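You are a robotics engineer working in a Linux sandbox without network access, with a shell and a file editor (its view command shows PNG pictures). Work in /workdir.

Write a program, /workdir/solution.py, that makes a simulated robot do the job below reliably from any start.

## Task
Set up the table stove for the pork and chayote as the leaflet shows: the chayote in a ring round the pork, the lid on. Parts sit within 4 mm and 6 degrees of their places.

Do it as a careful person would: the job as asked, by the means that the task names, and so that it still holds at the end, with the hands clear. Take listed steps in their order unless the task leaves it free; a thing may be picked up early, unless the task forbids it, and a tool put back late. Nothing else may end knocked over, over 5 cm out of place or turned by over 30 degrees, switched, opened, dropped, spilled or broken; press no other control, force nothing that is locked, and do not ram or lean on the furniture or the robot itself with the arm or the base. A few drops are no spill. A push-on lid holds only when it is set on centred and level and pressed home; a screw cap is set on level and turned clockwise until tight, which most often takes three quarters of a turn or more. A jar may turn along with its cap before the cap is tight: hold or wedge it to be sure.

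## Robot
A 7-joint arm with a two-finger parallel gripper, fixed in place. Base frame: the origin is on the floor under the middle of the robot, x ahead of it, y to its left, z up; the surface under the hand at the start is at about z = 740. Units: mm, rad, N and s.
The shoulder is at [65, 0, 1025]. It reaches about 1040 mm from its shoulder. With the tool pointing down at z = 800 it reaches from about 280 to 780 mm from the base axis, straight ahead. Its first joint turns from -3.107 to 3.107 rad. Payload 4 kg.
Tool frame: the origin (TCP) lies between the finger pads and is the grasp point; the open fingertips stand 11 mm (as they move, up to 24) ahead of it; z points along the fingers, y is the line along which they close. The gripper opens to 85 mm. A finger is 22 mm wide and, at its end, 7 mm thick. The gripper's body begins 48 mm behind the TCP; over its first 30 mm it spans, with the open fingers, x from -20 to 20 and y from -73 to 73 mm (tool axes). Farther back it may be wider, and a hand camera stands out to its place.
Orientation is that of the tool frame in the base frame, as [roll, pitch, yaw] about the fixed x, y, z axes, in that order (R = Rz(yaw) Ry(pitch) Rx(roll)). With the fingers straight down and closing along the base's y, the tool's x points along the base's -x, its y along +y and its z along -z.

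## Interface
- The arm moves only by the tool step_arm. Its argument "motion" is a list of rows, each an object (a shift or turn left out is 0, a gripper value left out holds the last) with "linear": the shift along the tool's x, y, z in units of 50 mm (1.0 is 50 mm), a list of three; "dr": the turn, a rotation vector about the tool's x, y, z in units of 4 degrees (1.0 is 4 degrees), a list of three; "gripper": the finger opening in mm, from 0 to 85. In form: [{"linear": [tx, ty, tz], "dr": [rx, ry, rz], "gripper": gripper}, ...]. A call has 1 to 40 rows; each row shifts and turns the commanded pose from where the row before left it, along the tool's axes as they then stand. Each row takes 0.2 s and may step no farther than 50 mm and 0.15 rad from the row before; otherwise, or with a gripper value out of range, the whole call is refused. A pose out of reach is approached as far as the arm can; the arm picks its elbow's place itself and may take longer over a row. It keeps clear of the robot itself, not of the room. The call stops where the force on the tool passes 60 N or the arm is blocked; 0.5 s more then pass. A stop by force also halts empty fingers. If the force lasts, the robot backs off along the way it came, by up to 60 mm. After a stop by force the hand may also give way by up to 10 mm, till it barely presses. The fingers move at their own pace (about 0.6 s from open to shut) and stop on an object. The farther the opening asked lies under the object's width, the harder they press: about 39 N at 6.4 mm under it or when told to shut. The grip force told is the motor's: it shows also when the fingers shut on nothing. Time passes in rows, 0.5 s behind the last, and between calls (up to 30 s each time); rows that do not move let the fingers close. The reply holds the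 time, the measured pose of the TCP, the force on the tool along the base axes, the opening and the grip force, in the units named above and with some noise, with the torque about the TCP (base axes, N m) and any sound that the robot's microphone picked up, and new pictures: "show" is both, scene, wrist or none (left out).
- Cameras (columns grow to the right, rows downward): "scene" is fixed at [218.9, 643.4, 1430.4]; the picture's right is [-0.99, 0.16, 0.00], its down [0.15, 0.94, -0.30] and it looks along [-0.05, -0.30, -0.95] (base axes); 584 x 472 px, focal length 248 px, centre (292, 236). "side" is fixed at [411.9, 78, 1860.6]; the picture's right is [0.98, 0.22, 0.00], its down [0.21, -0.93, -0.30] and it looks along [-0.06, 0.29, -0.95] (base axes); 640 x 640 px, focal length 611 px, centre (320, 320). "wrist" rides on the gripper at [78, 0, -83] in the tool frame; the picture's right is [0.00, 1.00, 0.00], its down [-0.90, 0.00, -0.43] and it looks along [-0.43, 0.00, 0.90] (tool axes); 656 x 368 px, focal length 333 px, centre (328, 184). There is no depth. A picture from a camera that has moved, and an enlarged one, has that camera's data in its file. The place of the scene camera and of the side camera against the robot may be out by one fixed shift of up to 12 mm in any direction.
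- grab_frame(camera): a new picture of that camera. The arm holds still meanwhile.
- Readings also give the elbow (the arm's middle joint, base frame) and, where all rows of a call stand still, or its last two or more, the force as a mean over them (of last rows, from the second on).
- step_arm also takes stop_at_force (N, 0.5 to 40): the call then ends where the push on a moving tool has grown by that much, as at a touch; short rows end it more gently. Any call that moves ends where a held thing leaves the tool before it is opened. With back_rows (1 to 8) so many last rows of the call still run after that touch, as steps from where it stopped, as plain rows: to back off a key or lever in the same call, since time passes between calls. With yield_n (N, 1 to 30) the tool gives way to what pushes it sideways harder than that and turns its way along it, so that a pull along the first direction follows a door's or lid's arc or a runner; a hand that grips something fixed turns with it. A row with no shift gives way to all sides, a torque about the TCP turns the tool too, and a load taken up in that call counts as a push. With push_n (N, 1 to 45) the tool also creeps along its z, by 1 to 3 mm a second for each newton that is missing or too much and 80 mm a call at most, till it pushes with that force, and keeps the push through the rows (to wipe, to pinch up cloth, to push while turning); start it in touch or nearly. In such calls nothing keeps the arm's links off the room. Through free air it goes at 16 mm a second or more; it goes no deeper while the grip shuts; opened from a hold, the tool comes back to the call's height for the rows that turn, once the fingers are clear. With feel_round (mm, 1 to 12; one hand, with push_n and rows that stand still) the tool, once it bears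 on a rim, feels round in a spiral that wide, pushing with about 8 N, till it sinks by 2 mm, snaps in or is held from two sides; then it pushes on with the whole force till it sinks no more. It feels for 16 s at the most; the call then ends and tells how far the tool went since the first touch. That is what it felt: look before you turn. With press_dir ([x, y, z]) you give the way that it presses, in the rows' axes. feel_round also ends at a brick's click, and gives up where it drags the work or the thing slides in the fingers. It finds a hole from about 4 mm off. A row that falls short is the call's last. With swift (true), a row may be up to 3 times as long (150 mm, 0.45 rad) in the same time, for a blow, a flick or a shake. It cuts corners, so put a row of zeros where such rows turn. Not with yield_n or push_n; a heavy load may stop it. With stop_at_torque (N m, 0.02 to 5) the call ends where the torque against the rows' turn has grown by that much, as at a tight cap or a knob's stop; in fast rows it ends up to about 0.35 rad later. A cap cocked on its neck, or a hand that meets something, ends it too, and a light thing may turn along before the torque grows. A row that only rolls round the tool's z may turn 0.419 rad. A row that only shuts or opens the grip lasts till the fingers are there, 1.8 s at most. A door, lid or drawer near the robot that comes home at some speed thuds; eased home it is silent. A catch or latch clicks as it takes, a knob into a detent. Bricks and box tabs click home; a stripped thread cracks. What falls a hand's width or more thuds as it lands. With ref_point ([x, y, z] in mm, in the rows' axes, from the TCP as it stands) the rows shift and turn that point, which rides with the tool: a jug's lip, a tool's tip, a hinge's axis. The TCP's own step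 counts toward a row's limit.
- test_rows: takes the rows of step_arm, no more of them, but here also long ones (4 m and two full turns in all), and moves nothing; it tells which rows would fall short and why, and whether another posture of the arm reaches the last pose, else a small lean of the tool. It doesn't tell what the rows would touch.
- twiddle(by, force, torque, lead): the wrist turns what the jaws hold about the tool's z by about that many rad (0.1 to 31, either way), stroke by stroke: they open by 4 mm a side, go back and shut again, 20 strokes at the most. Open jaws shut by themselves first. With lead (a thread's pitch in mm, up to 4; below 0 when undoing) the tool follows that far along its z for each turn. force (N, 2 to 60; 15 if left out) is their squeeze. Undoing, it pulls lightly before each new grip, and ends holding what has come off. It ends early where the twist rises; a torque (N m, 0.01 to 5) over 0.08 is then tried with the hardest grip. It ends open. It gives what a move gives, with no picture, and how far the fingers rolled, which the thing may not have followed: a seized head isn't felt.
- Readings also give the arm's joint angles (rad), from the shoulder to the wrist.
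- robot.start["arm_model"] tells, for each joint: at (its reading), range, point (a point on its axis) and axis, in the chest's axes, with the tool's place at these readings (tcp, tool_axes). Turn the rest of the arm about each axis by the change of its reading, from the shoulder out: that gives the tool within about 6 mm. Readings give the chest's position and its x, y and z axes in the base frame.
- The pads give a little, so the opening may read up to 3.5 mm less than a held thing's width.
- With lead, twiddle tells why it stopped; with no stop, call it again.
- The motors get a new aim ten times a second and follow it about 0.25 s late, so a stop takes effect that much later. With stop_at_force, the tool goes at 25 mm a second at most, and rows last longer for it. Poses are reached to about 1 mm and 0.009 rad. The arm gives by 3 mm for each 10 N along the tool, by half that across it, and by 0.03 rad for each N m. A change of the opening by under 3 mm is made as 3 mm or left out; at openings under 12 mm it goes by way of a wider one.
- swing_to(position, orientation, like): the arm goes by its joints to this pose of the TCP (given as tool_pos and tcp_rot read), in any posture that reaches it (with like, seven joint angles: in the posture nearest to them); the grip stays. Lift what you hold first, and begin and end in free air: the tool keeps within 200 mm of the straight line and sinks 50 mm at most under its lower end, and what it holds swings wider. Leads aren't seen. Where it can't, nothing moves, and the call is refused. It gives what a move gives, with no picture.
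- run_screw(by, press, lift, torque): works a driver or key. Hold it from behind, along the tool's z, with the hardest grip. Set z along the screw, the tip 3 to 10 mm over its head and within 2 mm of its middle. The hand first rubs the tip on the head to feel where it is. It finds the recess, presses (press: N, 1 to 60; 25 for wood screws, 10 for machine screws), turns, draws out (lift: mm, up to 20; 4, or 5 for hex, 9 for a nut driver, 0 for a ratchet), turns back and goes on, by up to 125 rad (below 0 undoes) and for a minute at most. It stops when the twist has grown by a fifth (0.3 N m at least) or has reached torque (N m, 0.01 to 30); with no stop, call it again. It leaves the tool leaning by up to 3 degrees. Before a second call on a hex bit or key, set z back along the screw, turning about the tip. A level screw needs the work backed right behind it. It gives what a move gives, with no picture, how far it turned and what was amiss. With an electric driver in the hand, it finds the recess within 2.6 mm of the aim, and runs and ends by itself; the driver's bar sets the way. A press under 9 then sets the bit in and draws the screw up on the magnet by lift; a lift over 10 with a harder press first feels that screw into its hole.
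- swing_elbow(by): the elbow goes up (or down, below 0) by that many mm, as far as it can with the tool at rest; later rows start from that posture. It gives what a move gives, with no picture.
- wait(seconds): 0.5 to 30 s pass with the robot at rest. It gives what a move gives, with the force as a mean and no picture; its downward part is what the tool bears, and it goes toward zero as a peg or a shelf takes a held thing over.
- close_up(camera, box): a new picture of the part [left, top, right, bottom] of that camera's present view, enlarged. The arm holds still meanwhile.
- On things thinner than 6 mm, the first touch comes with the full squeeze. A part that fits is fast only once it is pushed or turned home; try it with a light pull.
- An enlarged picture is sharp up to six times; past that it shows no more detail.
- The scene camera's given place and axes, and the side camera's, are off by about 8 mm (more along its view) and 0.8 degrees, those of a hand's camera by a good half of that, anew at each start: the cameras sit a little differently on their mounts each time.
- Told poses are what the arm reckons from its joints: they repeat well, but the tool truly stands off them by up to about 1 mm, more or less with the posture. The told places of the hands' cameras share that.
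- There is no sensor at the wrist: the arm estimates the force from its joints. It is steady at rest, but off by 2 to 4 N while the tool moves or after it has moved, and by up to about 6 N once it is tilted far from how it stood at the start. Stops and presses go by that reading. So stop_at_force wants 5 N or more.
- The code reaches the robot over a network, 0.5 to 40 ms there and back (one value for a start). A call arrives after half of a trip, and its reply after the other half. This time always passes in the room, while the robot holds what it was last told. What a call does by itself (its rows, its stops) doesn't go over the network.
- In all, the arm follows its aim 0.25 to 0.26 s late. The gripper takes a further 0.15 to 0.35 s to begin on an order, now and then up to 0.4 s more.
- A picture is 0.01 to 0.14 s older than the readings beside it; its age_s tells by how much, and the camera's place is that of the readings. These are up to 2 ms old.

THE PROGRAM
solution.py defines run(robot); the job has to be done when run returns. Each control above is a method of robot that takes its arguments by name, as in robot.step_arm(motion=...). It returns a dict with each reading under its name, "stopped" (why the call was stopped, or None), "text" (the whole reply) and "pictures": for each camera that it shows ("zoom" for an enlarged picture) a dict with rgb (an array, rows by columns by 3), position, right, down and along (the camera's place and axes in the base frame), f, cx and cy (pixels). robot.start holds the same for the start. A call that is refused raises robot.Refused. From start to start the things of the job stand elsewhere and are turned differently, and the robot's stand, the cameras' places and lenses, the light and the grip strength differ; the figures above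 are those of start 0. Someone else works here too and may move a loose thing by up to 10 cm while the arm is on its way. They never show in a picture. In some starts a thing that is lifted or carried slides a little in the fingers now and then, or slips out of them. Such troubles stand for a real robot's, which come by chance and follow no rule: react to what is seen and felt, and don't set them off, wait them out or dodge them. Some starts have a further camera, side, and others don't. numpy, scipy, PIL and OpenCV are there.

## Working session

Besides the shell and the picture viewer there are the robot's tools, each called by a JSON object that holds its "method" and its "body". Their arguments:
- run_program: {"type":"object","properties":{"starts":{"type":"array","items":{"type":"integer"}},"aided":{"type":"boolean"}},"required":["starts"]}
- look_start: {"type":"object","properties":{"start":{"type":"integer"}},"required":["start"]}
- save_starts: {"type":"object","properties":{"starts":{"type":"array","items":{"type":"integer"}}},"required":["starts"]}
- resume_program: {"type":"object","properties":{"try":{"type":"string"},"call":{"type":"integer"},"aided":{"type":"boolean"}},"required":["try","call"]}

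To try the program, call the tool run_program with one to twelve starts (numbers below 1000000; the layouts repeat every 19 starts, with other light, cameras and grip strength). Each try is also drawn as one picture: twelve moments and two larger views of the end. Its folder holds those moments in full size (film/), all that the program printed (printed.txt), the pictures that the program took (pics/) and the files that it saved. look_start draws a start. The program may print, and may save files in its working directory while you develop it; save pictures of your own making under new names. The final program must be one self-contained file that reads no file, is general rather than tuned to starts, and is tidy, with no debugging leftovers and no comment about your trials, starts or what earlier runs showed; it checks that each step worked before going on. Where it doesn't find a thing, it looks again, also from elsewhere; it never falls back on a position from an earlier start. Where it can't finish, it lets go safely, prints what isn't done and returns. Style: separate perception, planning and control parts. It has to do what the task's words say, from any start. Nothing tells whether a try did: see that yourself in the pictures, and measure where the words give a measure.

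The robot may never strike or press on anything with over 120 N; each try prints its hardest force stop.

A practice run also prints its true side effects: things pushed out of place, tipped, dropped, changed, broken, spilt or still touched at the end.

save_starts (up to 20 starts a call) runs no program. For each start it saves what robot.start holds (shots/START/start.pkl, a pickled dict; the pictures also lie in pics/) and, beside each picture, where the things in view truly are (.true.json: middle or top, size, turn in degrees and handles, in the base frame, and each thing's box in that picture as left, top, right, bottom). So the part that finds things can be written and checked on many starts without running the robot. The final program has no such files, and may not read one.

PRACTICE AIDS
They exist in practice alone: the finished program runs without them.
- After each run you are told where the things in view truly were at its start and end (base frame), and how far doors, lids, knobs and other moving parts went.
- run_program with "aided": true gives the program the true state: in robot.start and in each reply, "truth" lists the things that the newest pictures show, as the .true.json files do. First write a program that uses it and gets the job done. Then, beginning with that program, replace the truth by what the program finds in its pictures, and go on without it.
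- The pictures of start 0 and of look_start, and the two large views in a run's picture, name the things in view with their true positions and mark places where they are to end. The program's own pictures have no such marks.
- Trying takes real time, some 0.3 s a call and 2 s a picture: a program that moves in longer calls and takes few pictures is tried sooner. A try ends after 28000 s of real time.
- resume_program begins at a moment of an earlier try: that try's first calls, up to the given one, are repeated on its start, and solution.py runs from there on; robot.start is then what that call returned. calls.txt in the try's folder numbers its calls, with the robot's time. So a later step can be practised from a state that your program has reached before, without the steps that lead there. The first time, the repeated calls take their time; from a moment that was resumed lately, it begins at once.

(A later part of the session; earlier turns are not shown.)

```bash
cd /workdir; cat dev/src/5_control.py
```

```text
# ======================================================================================
# Control
# ======================================================================================

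class Blocked(Exception):
    """The arm did not get where it was sent."""


class Slipped(Exception):
    """The held part left the fingers."""


class Moved(Exception):
    """The part is no longer where it was measured."""


class Unfinished(Exception):
    """The job cannot go on."""


class Arm:
    """Moves the tool; its pose is the told one, corrected for the joints' zeros."""

    def __init__(self, robot):
        self.robot, self.calibration = robot, Calibration()
        self.holding = False
        self._read(robot.start)

    def _read(self, reply):
        axes = Rotation.from_euler("xyz", reply["tcp_rot"]).as_matrix()
        self.told = frame(axes, reply["tool_pos"])
        self.gap, self.squeeze = reply["finger_gap"], reply["gripper_force"]
        self.joints, self.elbow = np.degrees(reply["joint angles"]), np.array(reply["elbow"])
        self.stopped = reply["stopped"] or ""

    @property
    def hinges(self):
        """The axes of all joints but the first and the last."""
        model, hinges = self.robot.start["arm_model"], []
        link = shift(*self.robot.start["chest position"])
        for point, axis, angle in zip(np.array(model["point"]), np.array(model["axis"]),
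                                      self.joints - np.degrees(model["at"])):
            hinges.append((apply(link, point), link[:3, :3] @ axis))
            link = link @ shift(*point) @ turn(*angle * axis) @ shift(*-point)
        return np.array(hinges[1:-1])

    @property
    def pose(self):
        return nudged(self.told, levers(self.told, self.hinges) @ self.calibration.zeros)

    def _aim(self, goal):
        """The told pose at which the tool is about at the goal."""
        error = self.told @ inv(self.pose)
        return frame((error @ goal)[:3, :3], (goal + self.told - self.pose)[:3, 3])

    def _rows(self, aims, pace):
        rows, here, twist = [], self.told, self.joints[6]
        for aim in aims:
            for pose in way(here, aim, pace, min(8.0, pace / 5), twist):
                step = step_between(here, pose)
                rows.append({"linear": list(step[:3] / 50), "dr": list(step[3:] / 4)})
                here, twist = pose, twist + wrapped(wrist_twist(pose) - twist)
            rows.append({"linear": [0, 0, 0]})
        return rows

    def _check_arrival(self, aim):
        if np.greater(apart(self.told, aim), (4, 2.5)).any():
            raise Blocked(self.stopped or "the arm fell short of a pose")

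    def _run(self, rows, **options):
        for first in range(0, len(rows), 40):
            self._read(self.robot.step_arm(motion=rows[first:first + 40], **options))
            if self.holding and ("left the tool" in self.stopped or not self.feels_part()):
                self.holding = False
                raise Slipped
            if self.stopped:
                return

    def feels_part(self):
        return self.gap > 1.2 and self.squeeze > 1.0

    def is_at(self, goal, distance=4.0):
        off, angle = apart(self.pose, goal)
        return off < distance and angle < 2.5

    def move(self, *goals, pace=45.0):
        """Through free air; the pace is the length of a row."""
        aims = [self._aim(goal) for goal in goals]
        self._run(self._rows(aims, pace))
        self._check_arrival(aims[-1])

    def travel(self, goal):
        """High over everything, by way of the joints where the straight way falls short.

        It ends with the elbow up, and leaning away from the scene camera's mast if that is near.
        """
        mast_side = np.sign(self.robot.start["pictures"]["scene"]["position"][1])
        bearing = heading(wrist(goal))
        swivel = 22 * mast_side if bearing * mast_side > 65 else 0
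        try:
            self.move(goal)
        except Blocked:
            self.swing(goal, swivel)
        aside = apply(turn(z=-bearing), self.elbow - SHOULDER)[1]
        wound_up = abs(self.joints[0]) > 140 or abs(self.joints[2]) > (125 if swivel else 70)
        if wound_up or abs(aside + 3 * swivel) > 150 or (swivel and aside * mast_side > -20):
            self.swing(goal, swivel)

    def swing(self, goal, swivel=0.0):
        aim = self._aim(goal)
        angles = Rotation.from_matrix(aim[:3, :3]).as_euler("xyz")
        with suppress(self.robot.Refused):
            self._read(self.robot.swing_to(position=list(aim[:3, 3]), orientation=list(angles),
                                           like=list(np.radians(posture(aim, swivel)))))
        self._check_arrival(aim)

    def creep(self, goal, force=7.0, pace=4.0, touch_zone=0.0):
        """Slowly, till there or in touch; tells whether it got there.

        The force reading is rough, so a stop counts only within the zone before the goal where a
        touch is due, or if a second go gains no ground.
        """
        for _ in range(6):
            before = apart(self.pose, goal)[0]
            self._run(self._rows([self._aim(goal)], pace), stop_at_force=force)
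            if not self.stopped or self.is_at(goal, 1.0):
                return self.is_at(goal)
            if not touch_zone < apart(self.pose, goal)[0] < before - 1.0:
                break
        return False

    def close(self, gap):
        self._run([{"gripper": float(gap)}])
        if self.gap > gap + 1 and self.squeeze < 3:
            self._run([{"linear": [0, 0, 0]}] * 3)
        self.holding = self.feels_part()

    def open(self, gap):
        self.holding = False
        for _ in range(2):
            if abs(self.gap - gap) > 1.5:
                self._run([{"gripper": float(gap)}])

    def view(self, window=None):
        """The hand camera's view, or an enlarged window of it."""
        if window is None:
            picture = self.robot.grab_frame(camera="wrist")["pictures"]["wrist"]
        else:
            picture = self.robot.close_up(camera="wrist", box=window)["pictures"]["zoom"]
        return View(picture, self.told, self.hinges, self.gap, self.calibration)


class Eyes:
    """Moves the hand camera about and keeps the scene up to date."""
    CLOSE_VIEWS = ((0, 28), (-30, 0), (0, -28))
    WIDE_VIEWS = ((5, 16), (-22, 0), (5, -16))
    TURNED_VIEWS = ((-25, 10, 150), (0, 22, 90), (12, 0, 0),
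                    (-25, 0, 0), (0, -22, -90), (-25, -10, -150))
    SIDESTEPS = ((0, 1), (-15, 1), (-25, 0.5), (15, 1), (15, 0.5), (20, 0))

    def __init__(self, arm, scene):
        self.arm, self.scene, self.calibration = arm, scene, arm.calibration
        self.album = None       # all views of a survey, while it lasts

    def snap(self, target=None, radius=None):
        """A view from where the hand is, enlarged round the target if there is one."""
        window = None
        if radius is not None:
            whole = self.arm.robot.start["pictures"]["wrist"]
            size = np.array(np.shape(whole["rgb"])[1::-1])
            local = apply(inv(self.arm.pose @ CAMERA), target)
            half = size / 2 * np.clip(2 * radius * whole["f"] / local[2] / size[1], 1 / 6, 1)
            middle = np.clip(local[:2] / local[2] * whole["f"] + size / 2, half, size - half)
            window = [int(edge) for edge in (*middle - half, *middle + half)]
        return self.arm.view(window)

    def snap_ahead(self, thing):
        """A view of a part at the fingers."""
        return self.snap(thing.origin, 45 if thing.kind.soft else None)

    def views(self, target, slants, radius=None, height=OVERHEAD):
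        """Views from those of the slants that the arm gets to, else one from where it is."""
        poses = [viewpoint(target, *slant, height=height) for slant in slants]
        poses = [pose for pose in poses if pose is not None]
        if poses and apart(self.arm.pose, poses[-1]) < apart(self.arm.pose, poses[0]):
            poses.reverse()
        views = []
        for pose in poses:
            with suppress(Blocked):
                self.arm.travel(pose)
            if np.less(apart(self.arm.pose, pose), (70, 15)).all():
                views.append(self.snap(target, radius))
        if self.album is not None:
            self.album += views
        return views or [self.snap()]

    def close_views(self, target, radius, others):
        """Three views, each shifted a little where something would hide the target."""
        def hidden(slant):
            tool = viewpoint(target, *slant)
            if tool is None:
                return np.inf
            eye, spots = (tool @ CAMERA)[:3, 3], target + circle(18, 0, sides=8)
            return sum(thing.hides(spots, eye).sum() for thing in others if not thing.kind.soft)

        slants = [min(((beyond + more, left * share) for more, share in self.SIDESTEPS), key=hidden)
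                  for beyond, left in self.CLOSE_VIEWS]
        return self.views(target, slants, radius, max(OVERHEAD, target[2] + 1.6 * radius))

    def sweep(self, offset=0.0):
        """Views of all that the arm can reach."""
        places = [(620, a) for a in range(-50, 101, 25)] + [(370, a) for a in range(85, -56, -35)]
        views = []
        for radius, angle in places:
            target = apply(upright(*SHOULDER[:2], TABLE, angle + offset), (radius, 0, 0))
            views += self.views(target, [(-10 if radius > 500 else 5, 0)], height=TABLE + 400)
        return views

    def survey(self):
        """Finds the stove and the parts round it, and calibrates the camera on them."""
        for offset in (0, 12, 6):
            self.album = []
            views = self.sweep(offset)
            self.calibration.balance(views)
            if self._find_stove(views):
                break
        else:
            raise Unfinished("the stove was not found")
        scene = self.scene
        kinds = [PAN, COVER, LID, SUPPORT, CARTRIDGE, BURNER]
        for kinds in (kinds, kinds + [CHAYOTE, PORK]):
            for kind in filter(scene.lacks, kinds):
                self._discover(kind, views, scene.stove.origin, 750, [scene.table + BOARD])
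            calibrate(scene.things, self.album, (4, 2.5, 1.5, 1, 0.8))
        for kind in filter(scene.lacks, kinds):
            self.search(kind)
        self.album = None

    def _find_stove(self, views):
        pose, _ = best_fit(STOVE, rough_poses(STOVE, views, SHOULDER, 900, TABLE), views, [])
        if pose is None:
            return False
        stove = Thing(STOVE, pose, placed=True)
        views = self.views(apply(pose, (-20, 0, 70)), self.TURNED_VIEWS)
        for _ in range(2):
            pose, _ = best_fit(STOVE, stove.alternatives, views, [])
            if pose is None:
                return False
            stove.pose = upright(*pose[:2, 3], TABLE, heading(pose[:, 0]))
            calibrate([stove], self.album, FAR + NEAR)
        if fit(STOVE, stove.pose, views)[1] < 0.7:
            self.calibration.adjust(-self.calibration.deviation)
            return False
        self.scene.things.append(stove)
        return True

    def _discover(self, kind, views, middle, radius, floors):
        """Adds the missing parts of a kind that wide views show."""
        if not kind.soft:
            seat = self.scene.stove.pose @ dict(STEPS)[kind][0]
            pose = find_part(kind, views, middle, radius, floors, seat, self.scene.things)
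            if pose is not None:
                self.scene.things.append(Thing(kind, pose))
            return
        tried = []
        for floor in floors:
            for spot in food_spots(kind, views, middle, radius, floor):
                known = tried + [piece.origin for piece in self.scene.all(kind)]
                if (self.scene.lacks(kind) and self.scene.could_lie_at(spot)
                        and all(norm(spot[:2] - other[:2]) > 22 for other in known)):
                    tried.append(spot)
                    self.inspect_food(spot)

    def search(self, kind, near=None):
        """Looks for missing parts: where one was last, then everywhere."""
        floors = self.scene.table + np.array([BOARD, 45, 80, 117] + [165] * (kind is LID))
        if near is not None:
            target = np.r_[near[:2], self.scene.table + 40]
            views = self.views(target, self.WIDE_VIEWS, height=TABLE + (320 if kind.soft else 400))
            self._discover(kind, views, target, 330, floors)
            if not kind.soft and not self.scene.lacks(kind):
                self.inspect(self.scene.all(kind)[0])
        if self.scene.lacks(kind):
            self._discover(kind, self.sweep(12), self.scene.stove.origin, 750, floors)

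    def inspect(self, thing):
        """Measures a part closely; forgets it, and returns False, if it is not there."""
        if thing.kind.soft:
            self.inspect_food(thing.origin)
            return thing in self.scene.things
        others = self.scene.others(thing)
        for _ in range(3):
            middle = thing.middle
            radius = max(norm(thing.corners - middle, axis=1).max() + 20, 100 * thing.placed)
            views = self.close_views(middle, radius, others)
            if thing.placed and not self._stands(self.scene.stove, views):
                self.inspect_stove()
            pose = measure_part(thing, views, others)
            if pose is None:
                break
            thing.update(pose)
            if norm(thing.middle - middle) < 25:
                return True
        self.scene.things.remove(thing)
        return False

    def _sure_shift(self, base, pose):
        """How far a new fit of the stove or the pan lies from the last, less the noise."""
        covers = self.scene.all(PAN, LID) if base.kind is STOVE else self.scene.all(LID)
        distance, angle = apart(pose, base.pose)
        return max(distance, 1.6 * angle) - (3.5 if any(c.placed for c in covers) else 1.5)

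    def _stands(self, base, views):
        """Whether the views show the stove or the pan still where it was."""
        others = self.scene.others(base)
        pose, share = fit(base.kind, base.pose, views, (5, 3) + NEAR, others, SLIDE)
        return share > 0.7 * base.kind.fair_fit and self._sure_shift(base, pose) < 1

    def inspect_food(self, middle, radius=60):
        """Measures all food round a point, afresh where a piece has moved."""
        scene = self.scene
        views = self.close_views(middle, radius + 20, scene.things)
        for piece in scene.all(CHAYOTE, PORK):
            if norm(piece.origin[:2] - middle[:2]) < radius:
                pose = measure_food(piece, views, scene.others(piece))
                if pose is None:
                    scene.things.remove(piece)
                else:
                    piece.update(pose)
        for kind in (CHAYOTE, PORK):
            for spot in food_spots(kind, views, middle, 2 * radius, middle[2] - 12):
                if (scene.lacks(kind) and norm(spot[:2] - middle[:2]) < radius
                        and all(piece.distance(spot) > 4 for piece in scene.all(kind))):
                    pose, share = find_food(kind, views, spot, scene.things)
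                    if share > kind.fair_fit:
                        scene.things.append(Thing(kind, pose))
        return views

    def inspect_dish(self):
        """Measures the food in the pan, and the pan too if it has moved."""
        views = self.inspect_food(self.scene.hob + (0, 0, 12), 95)
        for pan in self.scene.all(PAN):
            if not self._stands(pan, views):
                self.inspect(pan)

    def inspect_stove(self):
        """Measures the stove again; if it has moved, what is on it has moved along."""
        stove, aboard = self.scene.stove, [thing for thing in self.scene.things if thing.placed]
        views = self.views(stove.origin + (0, 0, 60), self.TURNED_VIEWS, height=TABLE + 360)
        best, best_share = None, 0.8 * STOVE.fair_fit
        for guess in [stove.pose] + rough_poses(STOVE, views, stove.origin, 300, self.scene.table):
            moved = guess @ inv(stove.pose)
            load = [Thing(thing.kind, moved @ thing.pose) for thing in aboard if thing is not stove]
            guess = upright(*guess[:2, 3], self.scene.table, heading(guess[:, 0]))
            pose, share = fit(STOVE, guess, views, FAR + NEAR, load, SLIDE)
            if share > best_share and apart(pose, stove.pose)[1] < 45:
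                best, best_share = pose, share
        if best is None:
            raise Unfinished("the stove was not found again")
        if self._sure_shift(stove, best) > 0:
            moved = best @ inv(stove.pose)
            for thing in aboard:
                thing.pose = moved @ thing.pose


class Hand:
    """Carries out a planned transfer, checking each stage."""

    def __init__(self, arm, eyes, scene):
        self.arm, self.eyes, self.scene = arm, eyes, scene

    def transfer(self, plan):
        """Tells whether the part was set down at the goal; if not, it is back where it lay."""
        thing, source = plan.thing, plan.thing.pose
        thing.failed_grasps.append(plan.grasp)
        self._pick(plan)
        take, hold = self.arm.pose, inv(self.arm.pose) @ source
        lifted = corridor(take, plan.retreat)[0]
        way_out = [] if plan.is_hop else [threshold(self.scene, thing, take, plan.retreat)]
        with suppress(Blocked):
            self.arm.move(lifted, *way_out, pace=12)
            self._carry(plan, hold, plan.put, APPROACH)
            if self._place(plan, hold):
                thing.failed_grasps.clear()
                return True

        self._carry(plan, hold, take, plan.retreat)
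        self.arm.creep(lifted)
        self.arm.creep(take)
        thing.pose = source
        self._release(plan.grasp, plan.retreat)
        return False

    def _pick(self, plan):
        arm, thing, grasp = self.arm, plan.thing, plan.grasp
        before = plan.take @ shift(z=-plan.retreat)
        arm.travel(raised(before, OVERHEAD))
        arm.open(grasp.opening)
        arm.move(before, plan.take @ shift(z=-APPROACH), pace=30)
        self._confirm(thing, grasp)
        if not arm.creep(plan.take) and not arm.is_at(plan.take, 1.5):
            raise Blocked("the fingers met something")
        self._confirm(thing, grasp)
        arm.close(grasp.closing)
        if not arm.holding or abs(arm.gap - grasp.width) > 5:
            arm.open(grasp.opening)
            raise Blocked("the fingers missed the part")

    def _confirm(self, thing, grasp):
        """Checks that the spot to be gripped is where it was measured."""
        view = self.eyes.snap_ahead(thing)
        seen = glimpse(thing, view, self.scene.others(thing))
        if seen is None:
            raise Moved
        drift = (apply(seen, grasp.spot) - apply(thing.pose, grasp.spot)) @ view.camera[:3, :3]
        if norm(drift * (1, 1, 0.3)) > 2 + len(thing.failed_grasps):
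            raise Moved

    def _place(self, plan, hold):
        """Looks how the part sits in the hand, and sets it down accordingly."""
        thing = plan.thing
        thing.pose = self.arm.pose @ hold
        seen = glimpse(thing, self.eyes.snap_ahead(thing), self.scene.others(thing))
        if seen is None:
            return False
        hold = settled_hold(thing.kind, plan.grasp, hold, inv(self.arm.pose) @ seen)
        put = plan_put(self.scene, thing, hold, plan.grasp, plan.goals, plan.put)
        if put is None or not self._set_down(thing, put):
            return False
        thing.pose = self.arm.pose @ hold
        self._release(plan.grasp, APPROACH)
        return True

    def _carry(self, plan, hold, put, way_in):
        if not plan.is_hop:
            above = threshold(self.scene, plan.thing, put, way_in)
            poses = carrying_way(self.scene, plan.thing, hold, self.arm.pose, above)
            self.arm.move(*poses, pace=25)

    def _set_down(self, thing, put):
        """Food goes down to its height; a rigid part till it sits, feeling about if it catches."""
        arm = self.arm
        arm.creep(corridor(put, APPROACH)[0])
        if thing.kind.soft:
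            return arm.creep(put) or arm.is_at(put, 3.0)
        overshoot = 2 if thing.kind is PAN else 7       # the pan would tip rather than push back
        for offset in np.vstack([(0, 0, 0), circle(1.5, 0, sides=5), circle(3, 0, sides=8)]):
            spot = shift(*offset) @ put
            if offset.any():
                arm.move(shift(z=4) @ arm.pose, raised(spot, arm.pose[2, 3] + 4), pace=4)
            touched = not arm.creep(shift(z=-overshoot) @ spot, force=8, pace=2.5,
                                    touch_zone=overshoot + 1.2)
            height = arm.pose[2, 3] - put[2, 3]
            if height < 2.8:
                return touched or height > -4.5
        return False

    def _release(self, grasp, retreat):
        self.arm.open(grasp.release)
        self.withdraw(retreat)

    def withdraw(self, retreat=APPROACH):
        """Backs out along the fingers, then up."""
        arm = self.arm
        if arm.pose[2, 3] < OVERHEAD - 10:
            with suppress(Blocked):
                arm.move(arm.pose @ shift(z=-retreat), pace=12)
            with suppress(Blocked):
                arm.move(raised(arm.pose, OVERHEAD), pace=35)

    def let_go(self):
        """Lowers what is held till it touches something, opens and backs out."""
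        arm = self.arm
        if arm.holding:
            with suppress(Slipped):
                arm.creep(shift(z=TABLE + 25 - arm.pose[2, 3]) @ arm.pose, force=6)
            arm.open(min(85, arm.gap + 10))
        self.withdraw()
```

```bash
cd /workdir; cat dev/src/6_job.py; cat dev/drop.py; cat dev/why.py
```

```text
# ======================================================================================
# Job
# ======================================================================================

AIM, LIMIT = (2.4, 3.6), (3.6, 5.4)     # distance and angle: worth another go, and still right
PAN_AIM = (2.0, 1.6)                    # the food's places hang on the pan's
GOES, ROUNDS = 3, 14                    # for one place: tries at the aim, and tries in all


@dataclass(eq=False)
class Place:
    kind: Kind
    pose: np.ndarray    # in the stove's frame
    goes: int = 0
    rounds: int = 0


class Job:
    def __init__(self, robot):
        self.arm, self.scene = Arm(robot), Scene()
        self.eyes = Eyes(self.arm, self.scene)
        self.hand = Hand(self.arm, self.eyes, self.scene)
        self.places = [Place(kind, pose) for kind, poses in STEPS for pose in poses]
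        self.open_places = list(self.places)

    def run(self):
        """Works through the leaflet till each place is measured to be right."""
        ahead = apply(upright(*SHOULDER[:2], TABLE, heading(wrist(self.arm.pose))), (600, 0, 0))
        with suppress(Blocked):
            self.arm.swing(viewpoint(ahead, 0, 0, height=TABLE + 380))
        self.eyes.survey()
        while place := self._next_place():
            if place.kind is PAN and not place.rounds:
                self._clear_food_from_hob()
            place.rounds += 1
            if place.rounds > ROUNDS:
                raise Unfinished(f"a {place.kind.name} would not go into its place")
            self._work_on(place)
            if place.kind is LID and not self._is_right(place):
                self._uncover_dish()
            if all(self._is_right(other) for other in self.places if other.kind is place.kind):
                self._review(place.kind)

    def _review(self, finished):
        """After a step, measures again the parts of other steps that nothing holds in place."""
        for thing in self.scene.all(COVER, LID):
            if thing.placed and thing.kind is not finished:
                self._inspect(thing)

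    def _goal(self, place):
        """A place in the base frame; in the pan, halfway between the pan's and the stove's."""
        base = self.scene.stove.pose
        for pan in self.scene.all(PAN):
            if pan.placed and (place.kind.soft or place.kind is LID):
                offset = step_between(base @ PAN_PLACE, pan.pose) * (0.5, 0.5, 0, 0, 0, 0.5)
                base = nudged(base @ PAN_PLACE, offset) @ inv(PAN_PLACE)
        return base @ place.pose

    def _occupant(self, place):
        """The part that lies at the place, well or badly."""
        goal = self._goal(place)
        near = [thing for thing in self.scene.all(place.kind) if misfit(thing, goal)[0] < 20]
        return min(near, key=lambda thing: misfit(thing, goal), default=None)

    def _is_right(self, place):
        """Once a part has met the aim, or had its goes, it only has to keep the limit."""
        thing = self._occupant(place)
        aim = PAN_AIM if place.kind is PAN else AIM
        allowed = aim if place.goes < GOES else LIMIT
        if thing and thing.placed and np.less(misfit(thing, self._goal(place)), allowed).all():
            place.goes = GOES
            return True
        return False

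    def _next_place(self):
        """The leaflet's first open step; within it, parts that lie badly come first."""
        self.open_places = [place for place in self.places if not self._is_right(place)]
        step = [place for place in self.open_places if place.kind is self.open_places[0].kind]
        return min(step, key=lambda place: self._occupant(place) is None, default=None)

    def _work_on(self, place):
        """Brings a part to the place, or first moves what hinders that."""
        goal, occupant = self._goal(place), self._occupant(place)
        goals = equivalent_goals(place.kind, goal)
        thing = occupant or self._handiest(place.kind, goals)
        thing.placed = thing is occupant
        strays = [other for other in self.scene.in_the_way(thing, goal) if self._is_spare(other)]
        if strays:
            if self._inspect(strays[0]):
                self._stage(strays[0])
        elif self._inspect(thing) and not self._is_right(place):
            plan = plan_transfer(self.scene, thing, goals)
            if plan:
                place.goes += self._execute(plan, True)
            elif occupant and place.goes < GOES:
                place.goes = GOES
            else:
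                self._stage(thing)

    def _is_spare(self, thing):
        return all(self._occupant(place) is not thing
                   for place in self.places if place.kind is thing.kind)

    def _handiest(self, kind, goals):
        """Of the parts without a place, one that has fallen into the pan, else an easy one."""
        if not any(map(self._is_spare, self.scene.all(kind))):
            self.eyes.search(kind)
        spare = list(filter(self._is_spare, self.scene.all(kind)))
        if not spare:
            raise Unfinished(f"a {kind.name} was not found")
        spare = [thing for thing in spare if norm(thing.origin - self.scene.hob) < 105] or spare
        best, least = spare[0], np.inf
        for thing in sorted(spare, key=lambda t: tilt(t.pose) // 5) if len(spare) > 1 else ():
            plan = plan_transfer(self.scene, thing, goals)
            if plan and plan.cost < least:
                best, least = thing, plan.cost
            if least < 6:
                break
        return best

    def _stage(self, thing):
        """Sets the part, or food that is in its way, down on a free spot."""
        neighbours = [piece for piece in self.scene.all(CHAYOTE, PORK)
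                      if piece is not thing and thing.distance(piece.origin) < 45]
        for mover in [thing] + sorted(neighbours, key=lambda piece: thing.distance(piece.origin)):
            plan = plan_transfer(self.scene, mover, staging_goals(self.scene, mover))
            if plan:
                self._execute(plan, False)
                return

    def _clear_food_from_hob(self):
        """Moves food aside that the hand could not reach once the pan is on."""
        pan = Thing(PAN, self.scene.stove.pose @ PAN_PLACE)
        later = Scene()
        for piece in self.scene.all(CHAYOTE, PORK):
            later.things = [thing for thing in self.scene.things if thing.kind is not PAN] + [pan]
            later.level_spots = self.scene.level_spots
            goals = equivalent_goals(piece.kind, later.stove.pose @ dict(STEPS)[piece.kind][0])
            if (piece in later.things and pan.distance(piece.origin + (0, 0, 140)) < 70
                    and not plan_transfer(later, piece, goals) and self._inspect(piece)):
                plan = plan_transfer(self.scene, piece, staging_goals(later, piece))
                if plan:
                    self._execute(plan, False)

    def _uncover_dish(self):
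        """Takes a lid that lies badly off the pan, and measures the dish again."""
        def on_pan(lid):
            offset = lid.origin - self.scene.hob
            return norm(offset[:2]) < 150 and offset[2] > 0

        for lid in self.scene.all(LID):
            if on_pan(lid) and self._inspect(lid):
                self._stage(lid)
            if not on_pan(lid):
                self.eyes.inspect_dish()

    def _inspect(self, thing):
        """Measures a part; if it is gone, looks for it and returns False."""
        last_seen = thing.origin
        if self.eyes.inspect(thing):
            return True
        if self.scene.lacks(thing.kind):
            self.eyes.search(thing.kind, last_seen)
        return False

    def _execute(self, plan, onto_stove):
        """Runs a transfer and measures what came of it; tells whether the part was set down."""
        thing, source = plan.thing, plan.thing.pose
        try:
            done = self.hand.transfer(plan)
        except Slipped:
            self._recover(plan)
            return False
        except (Blocked, Moved):
            self.hand.let_go()
            return False
        if not done:
            self.eyes.inspect_stove()
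            return False
        self.scene.vacate(thing.kind, source)
        thing.placed = onto_stove
        if onto_stove and not thing.kind.soft:
            self._inspect(thing)
        covered = thing.kind is LID or any(lid.placed for lid in self.scene.all(LID))
        if not covered and any(piece.placed for piece in self.scene.all(CHAYOTE, PORK)):
            self.eyes.inspect_dish()
        return True

    def _recover(self, plan):
        """Finds a part that has slipped, and measures again what it may have shifted."""
        kind, last_seen = plan.thing.kind, self.arm.pose[:3, 3]
        self.arm.open(plan.grasp.opening)
        self.hand.withdraw()
        self.scene.things.remove(plan.thing)
        self.eyes.search(kind, last_seen)
        for other in self.scene.all(CARTRIDGE, COVER, SUPPORT, BURNER):
            exposed = other.placed and other.distance(last_seen) < 250 and self.scene.is_bare(other)
            if exposed and not kind.soft:
                self._inspect(other)


def run(robot):
    job = Job(robot)
    try:
        job.run()
    except (Unfinished, Blocked, robot.Refused) as reason:
        job.hand.let_go()
        names = dict.fromkeys(place.kind.name for place in job.open_places)
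        print(f"Not done: {', '.join(names)} ({reason}).")
    else:
        print("The stove is set up; each part was measured in its place.")
# ---- dev: the robot itself lets each kind go once on the way, to practise the recovery; fewer food places
_carry=Hand._carry; _rows=Arm._rows; _init=Job.__init__; DROPPED=set(); DROP=[None]; RNG=[None]
def _dropping_rows(arm,aims,pace):
    rows=_rows(arm,aims,pace)
    if DROP[0]:
        k=int(DROP[0][0]*(len(rows)-3)); rows=rows[:k+4]+[{"linear":[0,0,0]}]*2; rows[k]=dict(rows[k],gripper=float(DROP[0][1])); DROP[0]=None
    return rows
def _dropping_carry(h,plan,*a):
    k=plan.thing.kind
    if k not in DROPPED and not plan.is_hop:
        DROPPED.add(k)
        if RNG[0].random()<(0.35 if k is CARTRIDGE else 0.75): DROP[0]=(RNG[0].uniform(0.1,0.95),plan.grasp.opening); say('!! DROP',k.name,'%.2f'%DROP[0][0])
    _carry(h,plan,*a)
def _short(j,robot):
    _init(j,robot); RNG[0]=np.random.default_rng(int(np.sum(robot.start['pictures']['wrist']['rgb'],dtype=np.int64)))
    food=[p for p in j.places if p.kind is CHAYOTE][2:]+[p for p in j.places if p.kind is PORK][1:]
    j.places=[p for p in j.places if p not in food]
Hand._carry=_dropping_carry; Arm._rows=_dropping_rows; Job.__init__=_short
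from off import *
from collections import Counter
def why(sc,t,goals):
    ob=sc.obstacles(t); C=Counter(); ar=nearby(ob,t.pose); ok=[]
    for g in grasps_of(t.kind):
        take=t.pose@g.pose
        if leaning_cost(take)==np.inf: C['lean']+=1; continue
        if working_strain(take)==np.inf: C['strain']+=1; continue
        if taking_cost(sc,t,g,ar)[0]==np.inf: C['take']+=1; continue
        ok.append(g)
    for g in ok[::max(1,len(ok)//12)]:
        for _,goal in goals[:12]:
            put=goal@g.pose
            C['p_lean' if leaning_cost(put)==np.inf else 'p_strain' if working_strain(put)==np.inf else 'p_crowd' if putting_cost(put,g,nearby(ob,goal))==np.inf else 'ok']+=1
    print(t.kind.name,ps(t.pose),len(ok),dict(C)); return ok
if __name__=='__main__':
    L,V,cal=load('016_start15'); sc=scene_at(L,122,cal); t=sc.all(COVER)[0]; goal=sc.stove.pose@dict(STEPS)[COVER][0]
    why(sc,t,[(0,goal)]); print(ps(goal))
    for g in grasps_of(COVER):
        if g.cost<1.01: print([ (round(wrist_twist(p)),round(norm(wrist(p)))) for p in (t.pose@g.pose,goal@g.pose)])
    L,V,cal=load('016_start14')
    for n in (643,656):
        sc=scene_at(L,n,cal); print(n,ps(sc.stove.pose),sc.level_spots)
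        for t in sc.all(PORK): why(sc,t,equivalent_goals(PORK,sc.stove.pose@dict(STEPS)[PORK][2]))
        print([(t.kind.name[:4],t.origin.round()) for t in sc.things if not t.placed])
```

```bash
cd /workdir; ls runs | tail -25; ls runs/043_start140; ls runs/043_start140/film; cat dev/off.py dev/mont.py dev/verify043.py dev/tl.py; cat dev/logwrap.py dev/trace.py
```

```text
041_start122
041_start136
042_start109
042_start122
042_start136
043_start140
043_start141
043_start142
043_start143
043_start144
043_start145
043_start146
043_start147
043_start148
043_start149
043_start150
043_start151
044_start0
044_start120
044_start143
044_start145
044_start149
044_start2
044_start3
044_start5
calls.txt
film
film.png
pics
printed.txt
solution.py
00_0s.png
01_41s.png
02_120s.png
03_157s.png
04_226s.png
05_319s.png
06_449s.png
07_622s.png
08_858s.png
09_1014s.png
10_1188s.png
11_1377s.png
"""offline helpers"""
import glob,time,pickle
from sol import *
from mont import mont
np.set_printoptions(suppress=True,precision=1,linewidth=190)
KN={'table stove':(STOVE,(0,-7,44)),'gas cartridge':(CARTRIDGE,(0,0,0)),'cartridge cover':(COVER,(0,0,32)),'stove pan support':(SUPPORT,(0,0,21)),'brass burner head':(BURNER,(0,0,8)),'small deep pan':(PAN,(0,-67.5,31)),'raw chayote piece':(CHAYOTE,(0,0,0)),'pork collar piece':(PORK,(0,0,0))}
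def terr(kind,pose,truth):
    c=[(norm(apply(pose,KN[t['name']][1])-t['centre']),i) for i,t in enumerate(truth) if t['name'] in KN and KN[t['name']][0] is kind]
    if not c: return 'no truth'
    t=truth[min(c)[1]]; d=apply(pose,KN[t['name']][1])-t['centre']; p=kind.period
    return 'd=%s yaw %.1f tilt %.0f/%d'%(d.round(1),(heading(pose[:,0])-t['yaw']+p/2)%p-p/2,tilt(pose),t['tilt'])
def load(pat):
    L=pickle.load(open(sorted(glob.glob(f'/workdir/runs/{pat}'))[-1]+'/log.pkl','rb')); cal=Calibration(); V=[]
    arm=Arm(type('R',(),dict(start=L[0])))
    for n,e in enumerate(L):
        if 'joint angles' in e: arm._read(e)
        for k,p in e['pictures'].items():
            v=View(dict(p,rgb=cv2.imdecode(p['rgb'],1)),e['tool'],arm.hinges,e['gap'],cal); v.tag=e['tag']; v.n=n; v.e=e; V.append(v)
    return L,V,cal
def draw(v,items,crop=None):
    im=v.rgb[...,::-1].copy(); s=1; lo=np.zeros(2)
    if crop:
        u=v.project(apply(items[0][1],items[0][0].body.corners)); u=np.clip(u,0,v.size); lo=u.min(0)-15; s=crop/((u.max(0)+15-lo).max())
        im=cv2.warpAffine(im,np.array([[s,0,-lo[0]*s],[0,s,-lo[1]*s]]),(crop,crop),flags=cv2.INTER_CUBIC)
    for kind,pose in items:
        eye=apply(inv(pose),v.eye); P,_=kind.outline.facing(eye); P=P[~kind.body.hides(P,eye,-.6)]
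        for p in (v.project(apply(pose,P))-lo)*s:
            if abs(p).max()<5000: cv2.circle(im,(int(round(p[0])),int(round(p[1]))),1 if crop else 0,(0,0,255),-1)
    return im
KINDS={k.name:k for k in (STOVE,CARTRIDGE,COVER,SUPPORT,BURNER,PAN,LID,CHAYOTE,PORK)}
def scene_at(L,n,cal=None):
    while 'scene' not in L[n]: n-=1
    sc=Scene(); sc.things=[Thing(KINDS[k],p,pl) for k,p,pl in L[n]['scene']]; sc.level_spots=L[n]['spots']
    if cal is not None: cal.seat,cal.gains,cal.zeros=(*L[n]['cal'],np.zeros(5))[:3]
    return sc
def ps(p): return 'None' if p is None else '%s y%.1f t%.1f'%(p[:3,3].round(1),heading(p[:,0]),tilt(p))
def nearest(sc,kind,p): return min(sc.all(kind),key=lambda t:norm(t.origin[:len(p)]-p))
import sys,cv2,numpy as np
def mont(files,out,cols=3,size=None,label=True):
    ims=[]
    for f in files:
        im=cv2.imread(f) if isinstance(f,str) else f
        if size:
            s=size/max(im.shape[:2]); im=cv2.resize(im,None,fx=s,fy=s,interpolation=cv2.INTER_AREA if s<1 else cv2.INTER_CUBIC)
        im=im.copy()
        if label and isinstance(f,str): cv2.putText(im,f[-32:],(3,12),0,0.4,(0,255,255),1)
        ims.append(im)
    h=max(i.shape[0] for i in ims); w=max(i.shape[1] for i in ims)
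    rows=(len(ims)+cols-1)//cols
    M=np.zeros((rows*h,cols*w,3),np.uint8)
    for k,i in enumerate(ims):
        M[k//cols*h:k//cols*h+i.shape[0],k%cols*w:k%cols*w+i.shape[1]]=i
    cv2.imwrite(out,M)
if __name__=='__main__':
    mont(sys.argv[4:],sys.argv[1],int(sys.argv[2]),int(sys.argv[3]) or None)
from off import *
D={
140:"457 526 -50 525 458 -49 524 459 -50 431 569 40 431 569 -177 365 581 -100 379 526 -49 437 636 173 475 517 41 498 563 83 425 501 -3 389 621 -142 364 576 -95 482 612 128 452 588 131 435 543 9",
141:"430 571 -39 509 515 141 507 518 -39 397 607 51 396 608 90 328 607 -89 356 554 -42 438 660 138 404 540 6 387 675 -176 329 600 -83 463 615 92 449 565 53 345 650 -132 413 630 141 369 612 -100",
142:"352 582 -43 426 521 -43 425 522 -43 322 622 -44 321 621 17 253 625 -94 254 620 -89 319 688 178 370 575 47 274 667 -135 323 555 1 368 670 135 276 572 -45 388 623 89 295 628 -104 340 641 136",
144:"404 580 -53 467 509 -53 466 510 -52 380 625 -142 379 625 175 313 639 -103 370 556 -7 433 665 123 311 633 -96 446 616 82 326 583 -53 339 678 -145 389 692 169 420 571 36 355 634 -114 401 641 127",
145:"393 471 -46 464 406 -46 463 408 -46 364 512 44 364 512 -95 296 519 -96 317 561 -137 364 579 178 296 512 -94 430 511 87 316 465 -48 410 464 41 412 559 132 362 444 -3 337 519 -106 383 530 133",
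146:"324 534 -44 397 472 -44 396 474 -44 294 574 -135 294 573 -10 226 579 -95 247 526 -46 340 621 134 246 620 -136 293 641 179 227 574 -91 360 576 90 295 505 1 343 527 44 267 581 -105 314 593 135",
147:"420 590 -45 493 527 -45 492 529 -44 390 630 45 390 630 86 323 634 -95 343 677 -138 437 678 132 322 629 -88 457 630 89 391 561 2 390 696 178 439 583 44 343 581 -44 364 637 -107 397 603 15",
148:"553 51 -92 557 -46 -91 558 -43 -92 561 100 -2 562 99 -129 521 154 -141 565 168 177 612 147 132 561 32 -1 496 102 -94 517 149 -136 609 53 42 632 99 89 513 53 -49 590 99 88 549 76 -32",
149:"571 251 -90 579 155 -89 579 158 -90 578 302 90 578 301 21 533 353 -140 529 347 -134 625 348 135 531 253 -46 625 254 43 510 300 -91 579 234 -2 646 302 90 576 367 179 605 300 90 564 277 -30",
150:"567 95 -90 574 0 -90 574 1 -90 574 146 -90 574 145 -167 531 198 -140 623 193 134 526 193 -136 574 213 179 623 99 44 527 97 -46 575 78 0 506 145 -90 642 148 88 602 146 90 561 169 -150",
151:"354 540 -48 423 474 -48 422 476 -48 326 583 42 326 582 62 260 592 -98 282 631 -140 258 586 -92 323 517 -4 377 629 131 372 533 43 330 650 175 395 579 88 277 538 -48 348 602 132 332 556 11"}
K=[STOVE,CARTRIDGE,COVER,SUPPORT,BURNER,PAN]+[CHAYOTE]*8+[PORK]*2; Z=[784,785,806,831,828,883]+[871]*8+[866]*2; C={k:c for k,c in KN.values()}
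for s,l in D.items():
    a=np.array(l.split(),float).reshape(-1,3); P={}
    for k,z,(x,y,w) in zip(K,Z,a): P.setdefault(k,[]).append(upright(x,y,z,w)@shift(*-np.array(C[k])))
    o=[]
    for k,gs in STEPS[:-1]:
        m=[min((misfit(Thing(k,p),P[STOVE][0]@g),i) for i,g in enumerate(gs)) for p in P[k]]; assert len({i for _,i in m})==len(m)
        o.append('%s %.1f/%.0f'%(k.name.replace(' piece','').split()[-1][:5],*np.max([x for x,_ in m],0)))
    m=[min(misfit(Thing(k,p),P[PAN][0]@inv(PAN_PLACE)@g) for g in dict(STEPS)[k]) for k in (CHAYOTE,PORK) for p in P[k]]
    print(s,*o,'| food vs pan %.1f/%.0f'%tuple(np.max(m,0)))
"""tl.py RUN: call durations between pictures"""
import glob,sys
d='/workdir/runs/'+sys.argv[1]
calls=[l.split() for l in open(d+'/calls.txt')]
fs=iter([f.split('/')[-1] for f in sorted(glob.glob(d+'/pics/*.json')) if not f.split('/')[-1].startswith('000')])
t=0; seg=[]
for c in calls:
    if c[3] in('close_up','grab_frame'):
        f=next(fs)
        if len(seg)>2: print('%s%s@%s[%s]'%(f[:3],f[4],c[0],' '.join(seg)),end=' ')
        seg=[]
    else: seg.append('%.0f'%(float(c[1])-t)+('S' if c[3]=='swing_to' else ''))
    t=float(c[1])
# ---- dev logging
import pickle, time, sys, io, traceback
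LOG=[]; TAG=['start']; TRUTH=[None]
class Spy:
    def __init__(s,r): s._r=r; s.Refused=r.Refused; s.start=r.start; s.last=r.start; s._log('start',{},r.start)
    def _log(s,n,kw,o):
        if 'tool_pos' in o: s.last=o
        if o.get('truth'): TRUTH[0]=o['truth']
        e={k:v for k,v in o.items() if k!='pictures'}; e['tag']=TAG[0]; e['call']=n
        e['kw']={k:(len(v) if k=='motion' else v) for k,v in kw.items()}
        e['tool']=frame(Rotation.from_euler('xyz',s.last['tcp_rot']).as_matrix(),s.last['tool_pos']); e['gap']=s.last['finger_gap']
        e['pictures']={k:dict(v,rgb=cv2.imencode('.png',v['rgb'])[1]) for k,v in (o.get('pictures') or {}).items() if k in('wrist','zoom')}
        LOG.append(e)
    def __getattr__(s,n):
        def f(**kw):
            try: o=getattr(s._r,n)(**kw)
            except s.Refused as e: print('REFUSED',n,e); raise
            s._log(n,kw,o); return o
        return f
def logged(fn):
    def run(robot):
        out=sys.stdout; sys.stdout=open('dev.txt','w',buffering=1)
        try: fn(Spy(robot))
        except Exception: print(traceback.format_exc()); raise
        finally: pickle.dump(LOG,open('log.pkl','wb')); sys.stdout.close(); sys.stdout=out
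    return run
# ---- dev trace
np.set_printoptions(suppress=True,precision=1,linewidth=200)
KN={'table stove':(STOVE,(0,-7,44)),'gas cartridge':(CARTRIDGE,(0,0,0)),'cartridge cover':(COVER,(0,0,32)),'stove pan support':(SUPPORT,(0,0,21)),'brass burner head':(BURNER,(0,0,8)),'small deep pan':(PAN,(0,-67.5,31)),'raw chayote piece':(CHAYOTE,(0,0,0)),'pork collar piece':(PORK,(0,0,0))}
GAUGE=[np.eye(4)]
def gauge(ts):
    a=[]
    for t in ts:
        for u in LOG[0].get('truth') or []:
            if u['name'] in KN and KN[u['name']][0] is t.kind:
                p=apply(t.pose,KN[u['name']][1])
                if norm(p-u['centre'])<10: a.append(heading(u['centre']-SHOULDER)-heading(p-SHOULDER))
    a=np.median(a) if a else 0; GAUGE[0]=shift(*SHOULDER)@turn(z=a)@shift(*-SHOULDER); return round(a,2)
def terr(kind,pose):
    pose=GAUGE[0]@pose
    truth=TRUTH[0] or []
    c=[(norm(apply(pose,KN[t['name']][1])-t['centre']),i) for i,t in enumerate(truth) if t['name'] in KN and KN[t['name']][0] is kind]
    if not c: return ''
    t=truth[min(c)[1]]; d=apply(pose,KN[t['name']][1])-t['centre']; p=kind.period
    return 'ERR %s yaw %.1f tilt %.0f/%d'%(d.round(1),(heading(pose[:,0])-t['yaw']+p/2)%p-p/2,tilt(pose),t['tilt'])
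def ps(p): return 'None' if p is None else '%s y%.1f t%.1f'%(p[:3,3].round(1),heading(p[:,0]),tilt(p))
def say(*a): print('#%d'%(len(LOG)-1),*a)
LAST={}; JOB=[None]
def hook(owner,name,after=None,before=None,tag=False):
    f=owner[name] if isinstance(owner,dict) else getattr(owner,name)
    def g(*a,**k):
        old=TAG[0]
        if tag: TAG[0]=name
        if before: before(*a,**k)
        t0=time.process_time()
        try: r=f(*a,**k)
        except Exception as e:
            if tag: say('!!',name,'raised',repr(e),LOG[-1].get('stopped'),LOG[-1].get('finger_gap'),LOG[-1].get('gripper_force'))
            raise
        finally: TAG[0]=old
        LAST['cpu']=time.process_time()-t0
        if after: after(r,*a,**k)
        return r
    if isinstance(owner,dict): owner[name]=g
    else: setattr(owner,name,g)
def keep(): LOG[-1]['scene']=[(t.kind.name,t.pose,t.placed) for t in JOB[0].scene.things]; LOG[-1]['cal']=(JOB[0].eyes.calibration.seat,JOB[0].eyes.calibration.gains,JOB[0].eyes.calibration.zeros); LOG[-1]['spots']=list(JOB[0].scene.level_spots)
G=globals()
hook(G,'fit',lambda r,*a,**k:LAST.update(share=r[1],pose=r[0],fits=LAST.get('fits',[])[-9:]+[r]))
hook(G,'levelled',lambda r,*a,**k:(LAST.update(share=r[1]),LAST.setdefault('shares',[]).append(int(100*r[1]))))
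hook(G,'find_food',lambda r,kind,*a:(say('  find_food',kind.name,'%.2f'%r[1],ps(r[0]),terr(kind,r[0]) if r[0] is not None else ''),LAST.update(shares=LAST.pop('s0'))),lambda *a:LAST.update(s0=list(LAST.get('shares',[]))))
hook(G,'best_fit',lambda r,*a:LAST.update(best=r[1]))
hook(G,'find_part',lambda r,kind,*a:say('  find_part',kind.name,'%.2f'%LAST['best'],ps(r),terr(kind,r) if r is not None else ''))
hook(G,'plan_transfer',lambda r,sc,t,g:say('  NOPLAN',t.kind.name,ps(t.pose),len(g),'%.1fs'%LAST['cpu']) if r is None else None,lambda *a:keep())
hook(G,'plan_put',lambda r,sc,t,hold,g,goals,pl:say('  put change',None if r is None else step_between(pl,r),'hold',terr(t.kind,JOB[0].arm.pose@hold)))
hook(Job,'run',None,lambda j:JOB.__setitem__(0,j))
hook(Eyes,'_find_stove',lambda r,e,p:say('find_stove' if r else '!! find_stove','%.2f'%LAST['share']),tag=True)
hook(G,'calibrate',lambda r,ts,vs,re:say('calibrate',len(ts),gauge(ts),vs[0].calibration.deviation.round(2).tolist(),ps(ts[0].pose),terr(STOVE,ts[0].pose)))
hook(Eyes,'sweep',tag=True)
hook(Eyes,'_stands',lambda r,e,b,v:say('  stands' if r else '!! NOT standing',b.kind.name,'%.2f'%LAST['share'],step_between(b.pose,LAST['pose'])))
hook(Eyes,'search',None,lambda e,k,near=None:(keep(),say('!! search',k.name,near)),tag=True)
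hook(Eyes,'inspect_stove',lambda r,e:say('!! stove',ps(e.scene.stove.pose)),tag=True)
hook(Eyes,'inspect',lambda r,e,t:say(' inspect' if r else '!! inspect LOST',t.kind.name,LAST['shares'],ps(t.pose),terr(t.kind,t.pose)),lambda *a:(keep(),LAST.update(shares=[])),tag=True)
hook(Eyes,'inspect_food',None,lambda *a:(keep(),LAST.update(shares=[])),tag=True)
hook(G,'glimpse',lambda r,t,v,o:say('!! glimpse none') if r is None else say('  glance',t.kind.name[:7],'%.2f'%[s for p,s in LAST['fits'] if p is r][0],step_between(t.pose,r)),lambda *a:(keep(),LAST.update(fits=[])))
hook(Arm,'close',lambda r,a,g:say('  close %.1f ->'%g,a.gap,a.squeeze))
hook(Hand,'_set_down',lambda r,h,t,put:say('  set_down' if r else '!! set_down FAILED',h.arm.pose[:3,3]-put[:3,3],h.arm.gap,h.arm.squeeze,LOG[-1]['ft_force']))
hook(Hand,'transfer',lambda r,h,p:None if r else say('!! put back'),lambda h,p:say('TRANSFER',p.thing.kind.name,'cost %.1f/%.1f w %.1f open %.0f lean %.0f/%.0f reach %.0f/%.0f'%(p.cost,p.grasp.cost,p.grasp.width,p.grasp.opening,180-tilt(p.take),180-tilt(p.put),norm(wrist(p.take)),norm(wrist(p.put))),p.grasp.pose[:3,3],p.retreat),tag=True)
def _done(r,j,p,on):
    if not on: say('!! staged',r,p.thing.kind.name,ps(p.thing.pose))
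    if r and on: say(' => misfit %.1f %.1f'%misfit(p.thing,p.goals[0][1]),(inv(p.goals[0][1])@p.thing.pose)[:3,3],terr(p.thing.kind,p.thing.pose),LAST['shares'],'' if p.thing in j.scene.things else '!! LOST')
hook(Job,'_execute',_done)
_run=run
@logged
def run(robot):
    _run(robot); j=JOB[0]; keep()
    say('END t',robot.last['t'],'cpu %.0f'%time.process_time(),'pics',sum(len(e['pictures']) for e in LOG))
```

```bash
cd /workdir/dev; fs=""; for s in 140 141 142 144 145 146 147 148 149 150 151; do fs="$fs $(ls ../runs/043_start$s/pics/*.png | tail -5 | head -1)"; done; python mont.py /tmp/m.png 3 560 $fs; for s in 140 141 142 144 145 146 147 148 149 150 151; do echo $s $(wc -l < ../runs/043_start$s/calls.txt) $(ls ../runs/043_start$s/pics/*.png | wc -l); done
```

```text
140 691 241
141 643 221
142 623 210
144 634 219
145 630 211
146 701 228
147 750 260
148 729 252
149 620 219
150 663 237
151 758 250
```

View /tmp/m.png

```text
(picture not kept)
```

```bash
cd /workdir/dev; cmp final_043.py ../solution.py && echo same; for s in 143 2 145; do echo "== $s"; grep -n "DROP burner" -A14 ../runs/044_start$s/dev.txt | cut -c1-200; done
```

```text
same
== 143
89:#266 !! DROP burner head 0.79
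90-#267 !! transfer raised Slipped() None 72.4 0.2
91-#269 !! search burner head [342.8 508.2 902. ]
92-#275   find_part burner head 0.61 [393.  461.8 822.5] y-0.0 t0.8 ERR [ 1.1  0.1 -1.5] yaw -0.1 tilt 1/0
93-#281  inspect burner head [92] [393.  461.7 823.7] y-0.0 t0.0 ERR [ 1.  -0.  -0.3] yaw -0.1 tilt 0/0
94-#287   stands stove 0.78 [ 0.5 -0.2  0.   0.   0.   0. ]
95-#287  inspect cartridge cover [88] [419.4 455.3 774. ] y142.6 t0.0 ERR [ 0.4 -0.4 -0. ] yaw 179.5 tilt 0/0
96-#294   stands stove 0.74 [ 0.1 -0.3 -0.  -0.  -0.  -0. ]
97-#294  inspect pan support [49] [305.6 542.7 809.9] y142.2 t0.0 ERR [ 0.7  0.2 -0.1] yaw 0.1 tilt 0/0
98-#301   stands stove 0.65 [ 0.4 -0.   0.  -0.   0.   0. ]
99-#301  inspect cartridge cover [64] [419.4 455.3 774.2] y142.9 t0.6 ERR [ 0.6 -0.2  0.2] yaw 179.8 tilt 1/0
100-#301   NOPLAN cartridge cover [419.4 455.3 774.2] y142.9 t0.6 1 0.1s
101-#301   NOPLAN cartridge cover [419.4 455.3 774.2] y142.9 t0.6 0 0.0s
102-#307   stands stove 0.75 [0.4 0.1 0.  0.  0.  0.1]
103-#307  inspect cartridge cover [87] [419.5 455.7 774. ] y142.6 t0.0 ERR [ 0.5 -0.  -0. ] yaw 179.5 tilt 0/0
== 2
85:#261 !! DROP burner head 0.37
86-#262 !! transfer raised Slipped() None 72.4 0.1
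87-#264 !! search burner head [621.1 414.8 902.9]
88-#270   find_part burner head 0.70 [768.9 407.2 748.8] y-2.1 t21.9 ERR [ 0.9 -0.1 -0.7] yaw -0.2 tilt 22/20
89-#276  inspect burner head [85] [768.9 407.5 749.5] y-1.4 t20.5 ERR [ 0.5  0.4 -0.1] yaw 0.5 tilt 20/20
90-#283   stands stove 0.86 [-0.2 -0.1 -0.  -0.   0.  -0. ]
91-#283  inspect cartridge cover [84] [507.8 511.3 774. ] y-41.9 t0.2 ERR [0.5 0.6 0. ] yaw 0.0 tilt 0/0
92-#290   stands stove 0.76 [-0.3 -0.1  0.  -0.   0.  -0. ]
93-#290  inspect pan support [55] [400.8 608.3 811. ] y48.2 t0.0 ERR [-0.2 -0.3  1. ] yaw 0.1 tilt 0/0
94-#297  inspect burner head [87] [768.6 407.4 749.7] y-1.5 t20.6 ERR [0.3 0.2 0.2] yaw 0.4 tilt 21/20
95-#297   NOPLAN burner head [768.6 407.4 749.7] y-1.5 t20.6 24 0.0s
96-#297   NOPLAN burner head [768.6 407.4 749.7] y-1.5 t20.6 9 0.0s
97-#303  inspect burner head [86] [768.8 407.5 749.4] y-1.4 t20.5 ERR [ 0.4  0.4 -0.1] yaw 0.5 tilt 21/20
98-#303   NOPLAN burner head [768.8 407.5 749.4] y-1.4 t20.5 24 0.0s
99-#303   NOPLAN burner head [768.8 407.5 749.4] y-1.4 t20.5 9 0.0s
== 145
75:#234 !! DROP burner head 0.38
76-#235 !! transfer raised Slipped() None 72.4 0.1
77-#237 !! search burner head [596.9 343.9 902.8]
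78-#243   find_part burner head 0.60 [678.1 403.2 740.9] y0.7 t13.8 ERR [ 0.4 -1.   0.7] yaw -0.4 tilt 14/0
79-#249  inspect burner head [83] [678.6 402.6 740. ] y0.0 t0.0 ERR [-0.1  0.1 -0. ] yaw -0.0 tilt 0/0
80-#256   stands stove 0.88 [-0.  -0.1  0.  -0.   0.  -0. ]
81-#256  inspect cartridge cover [83] [462.7 409.1 773.9] y-45.8 t0.0 ERR [ 0.1  0.7 -0.1] yaw 0.2 tilt 0/0
82-#263   stands stove 0.84 [ 0.3  0.   0.  -0.   0.  -0. ]
83-#263  inspect pan support [59] [363.7 511.7 810.3] y133.7 t0.0 ERR [0.2 0.5 0.3] yaw -0.3 tilt 0/0
84-#270  inspect burner head [79] [678.7 402.6 739.6] y0.0 t0.0 ERR [ 0.   0.1 -0.4] yaw -0.0 tilt 0/0
85-#270   NOPLAN burner head [678.7 402.6 739.6] y0.0 t0.0 24 1.6s
86-#270   NOPLAN burner head [678.7 402.6 739.6] y0.0 t0.0 21 1.6s
87-#276  inspect burner head [84] [678.8 402.2 740. ] y0.0 t0.0 ERR [ 0.1 -0.3 -0. ] yaw -0.0 tilt 0/0
88-#276   NOPLAN burner head [678.8 402.2 740. ] y0.0 t0.0 24 1.6s
89-#276   NOPLAN burner head [678.8 402.2 740. ] y0.0 t0.0 21 1.6s
```

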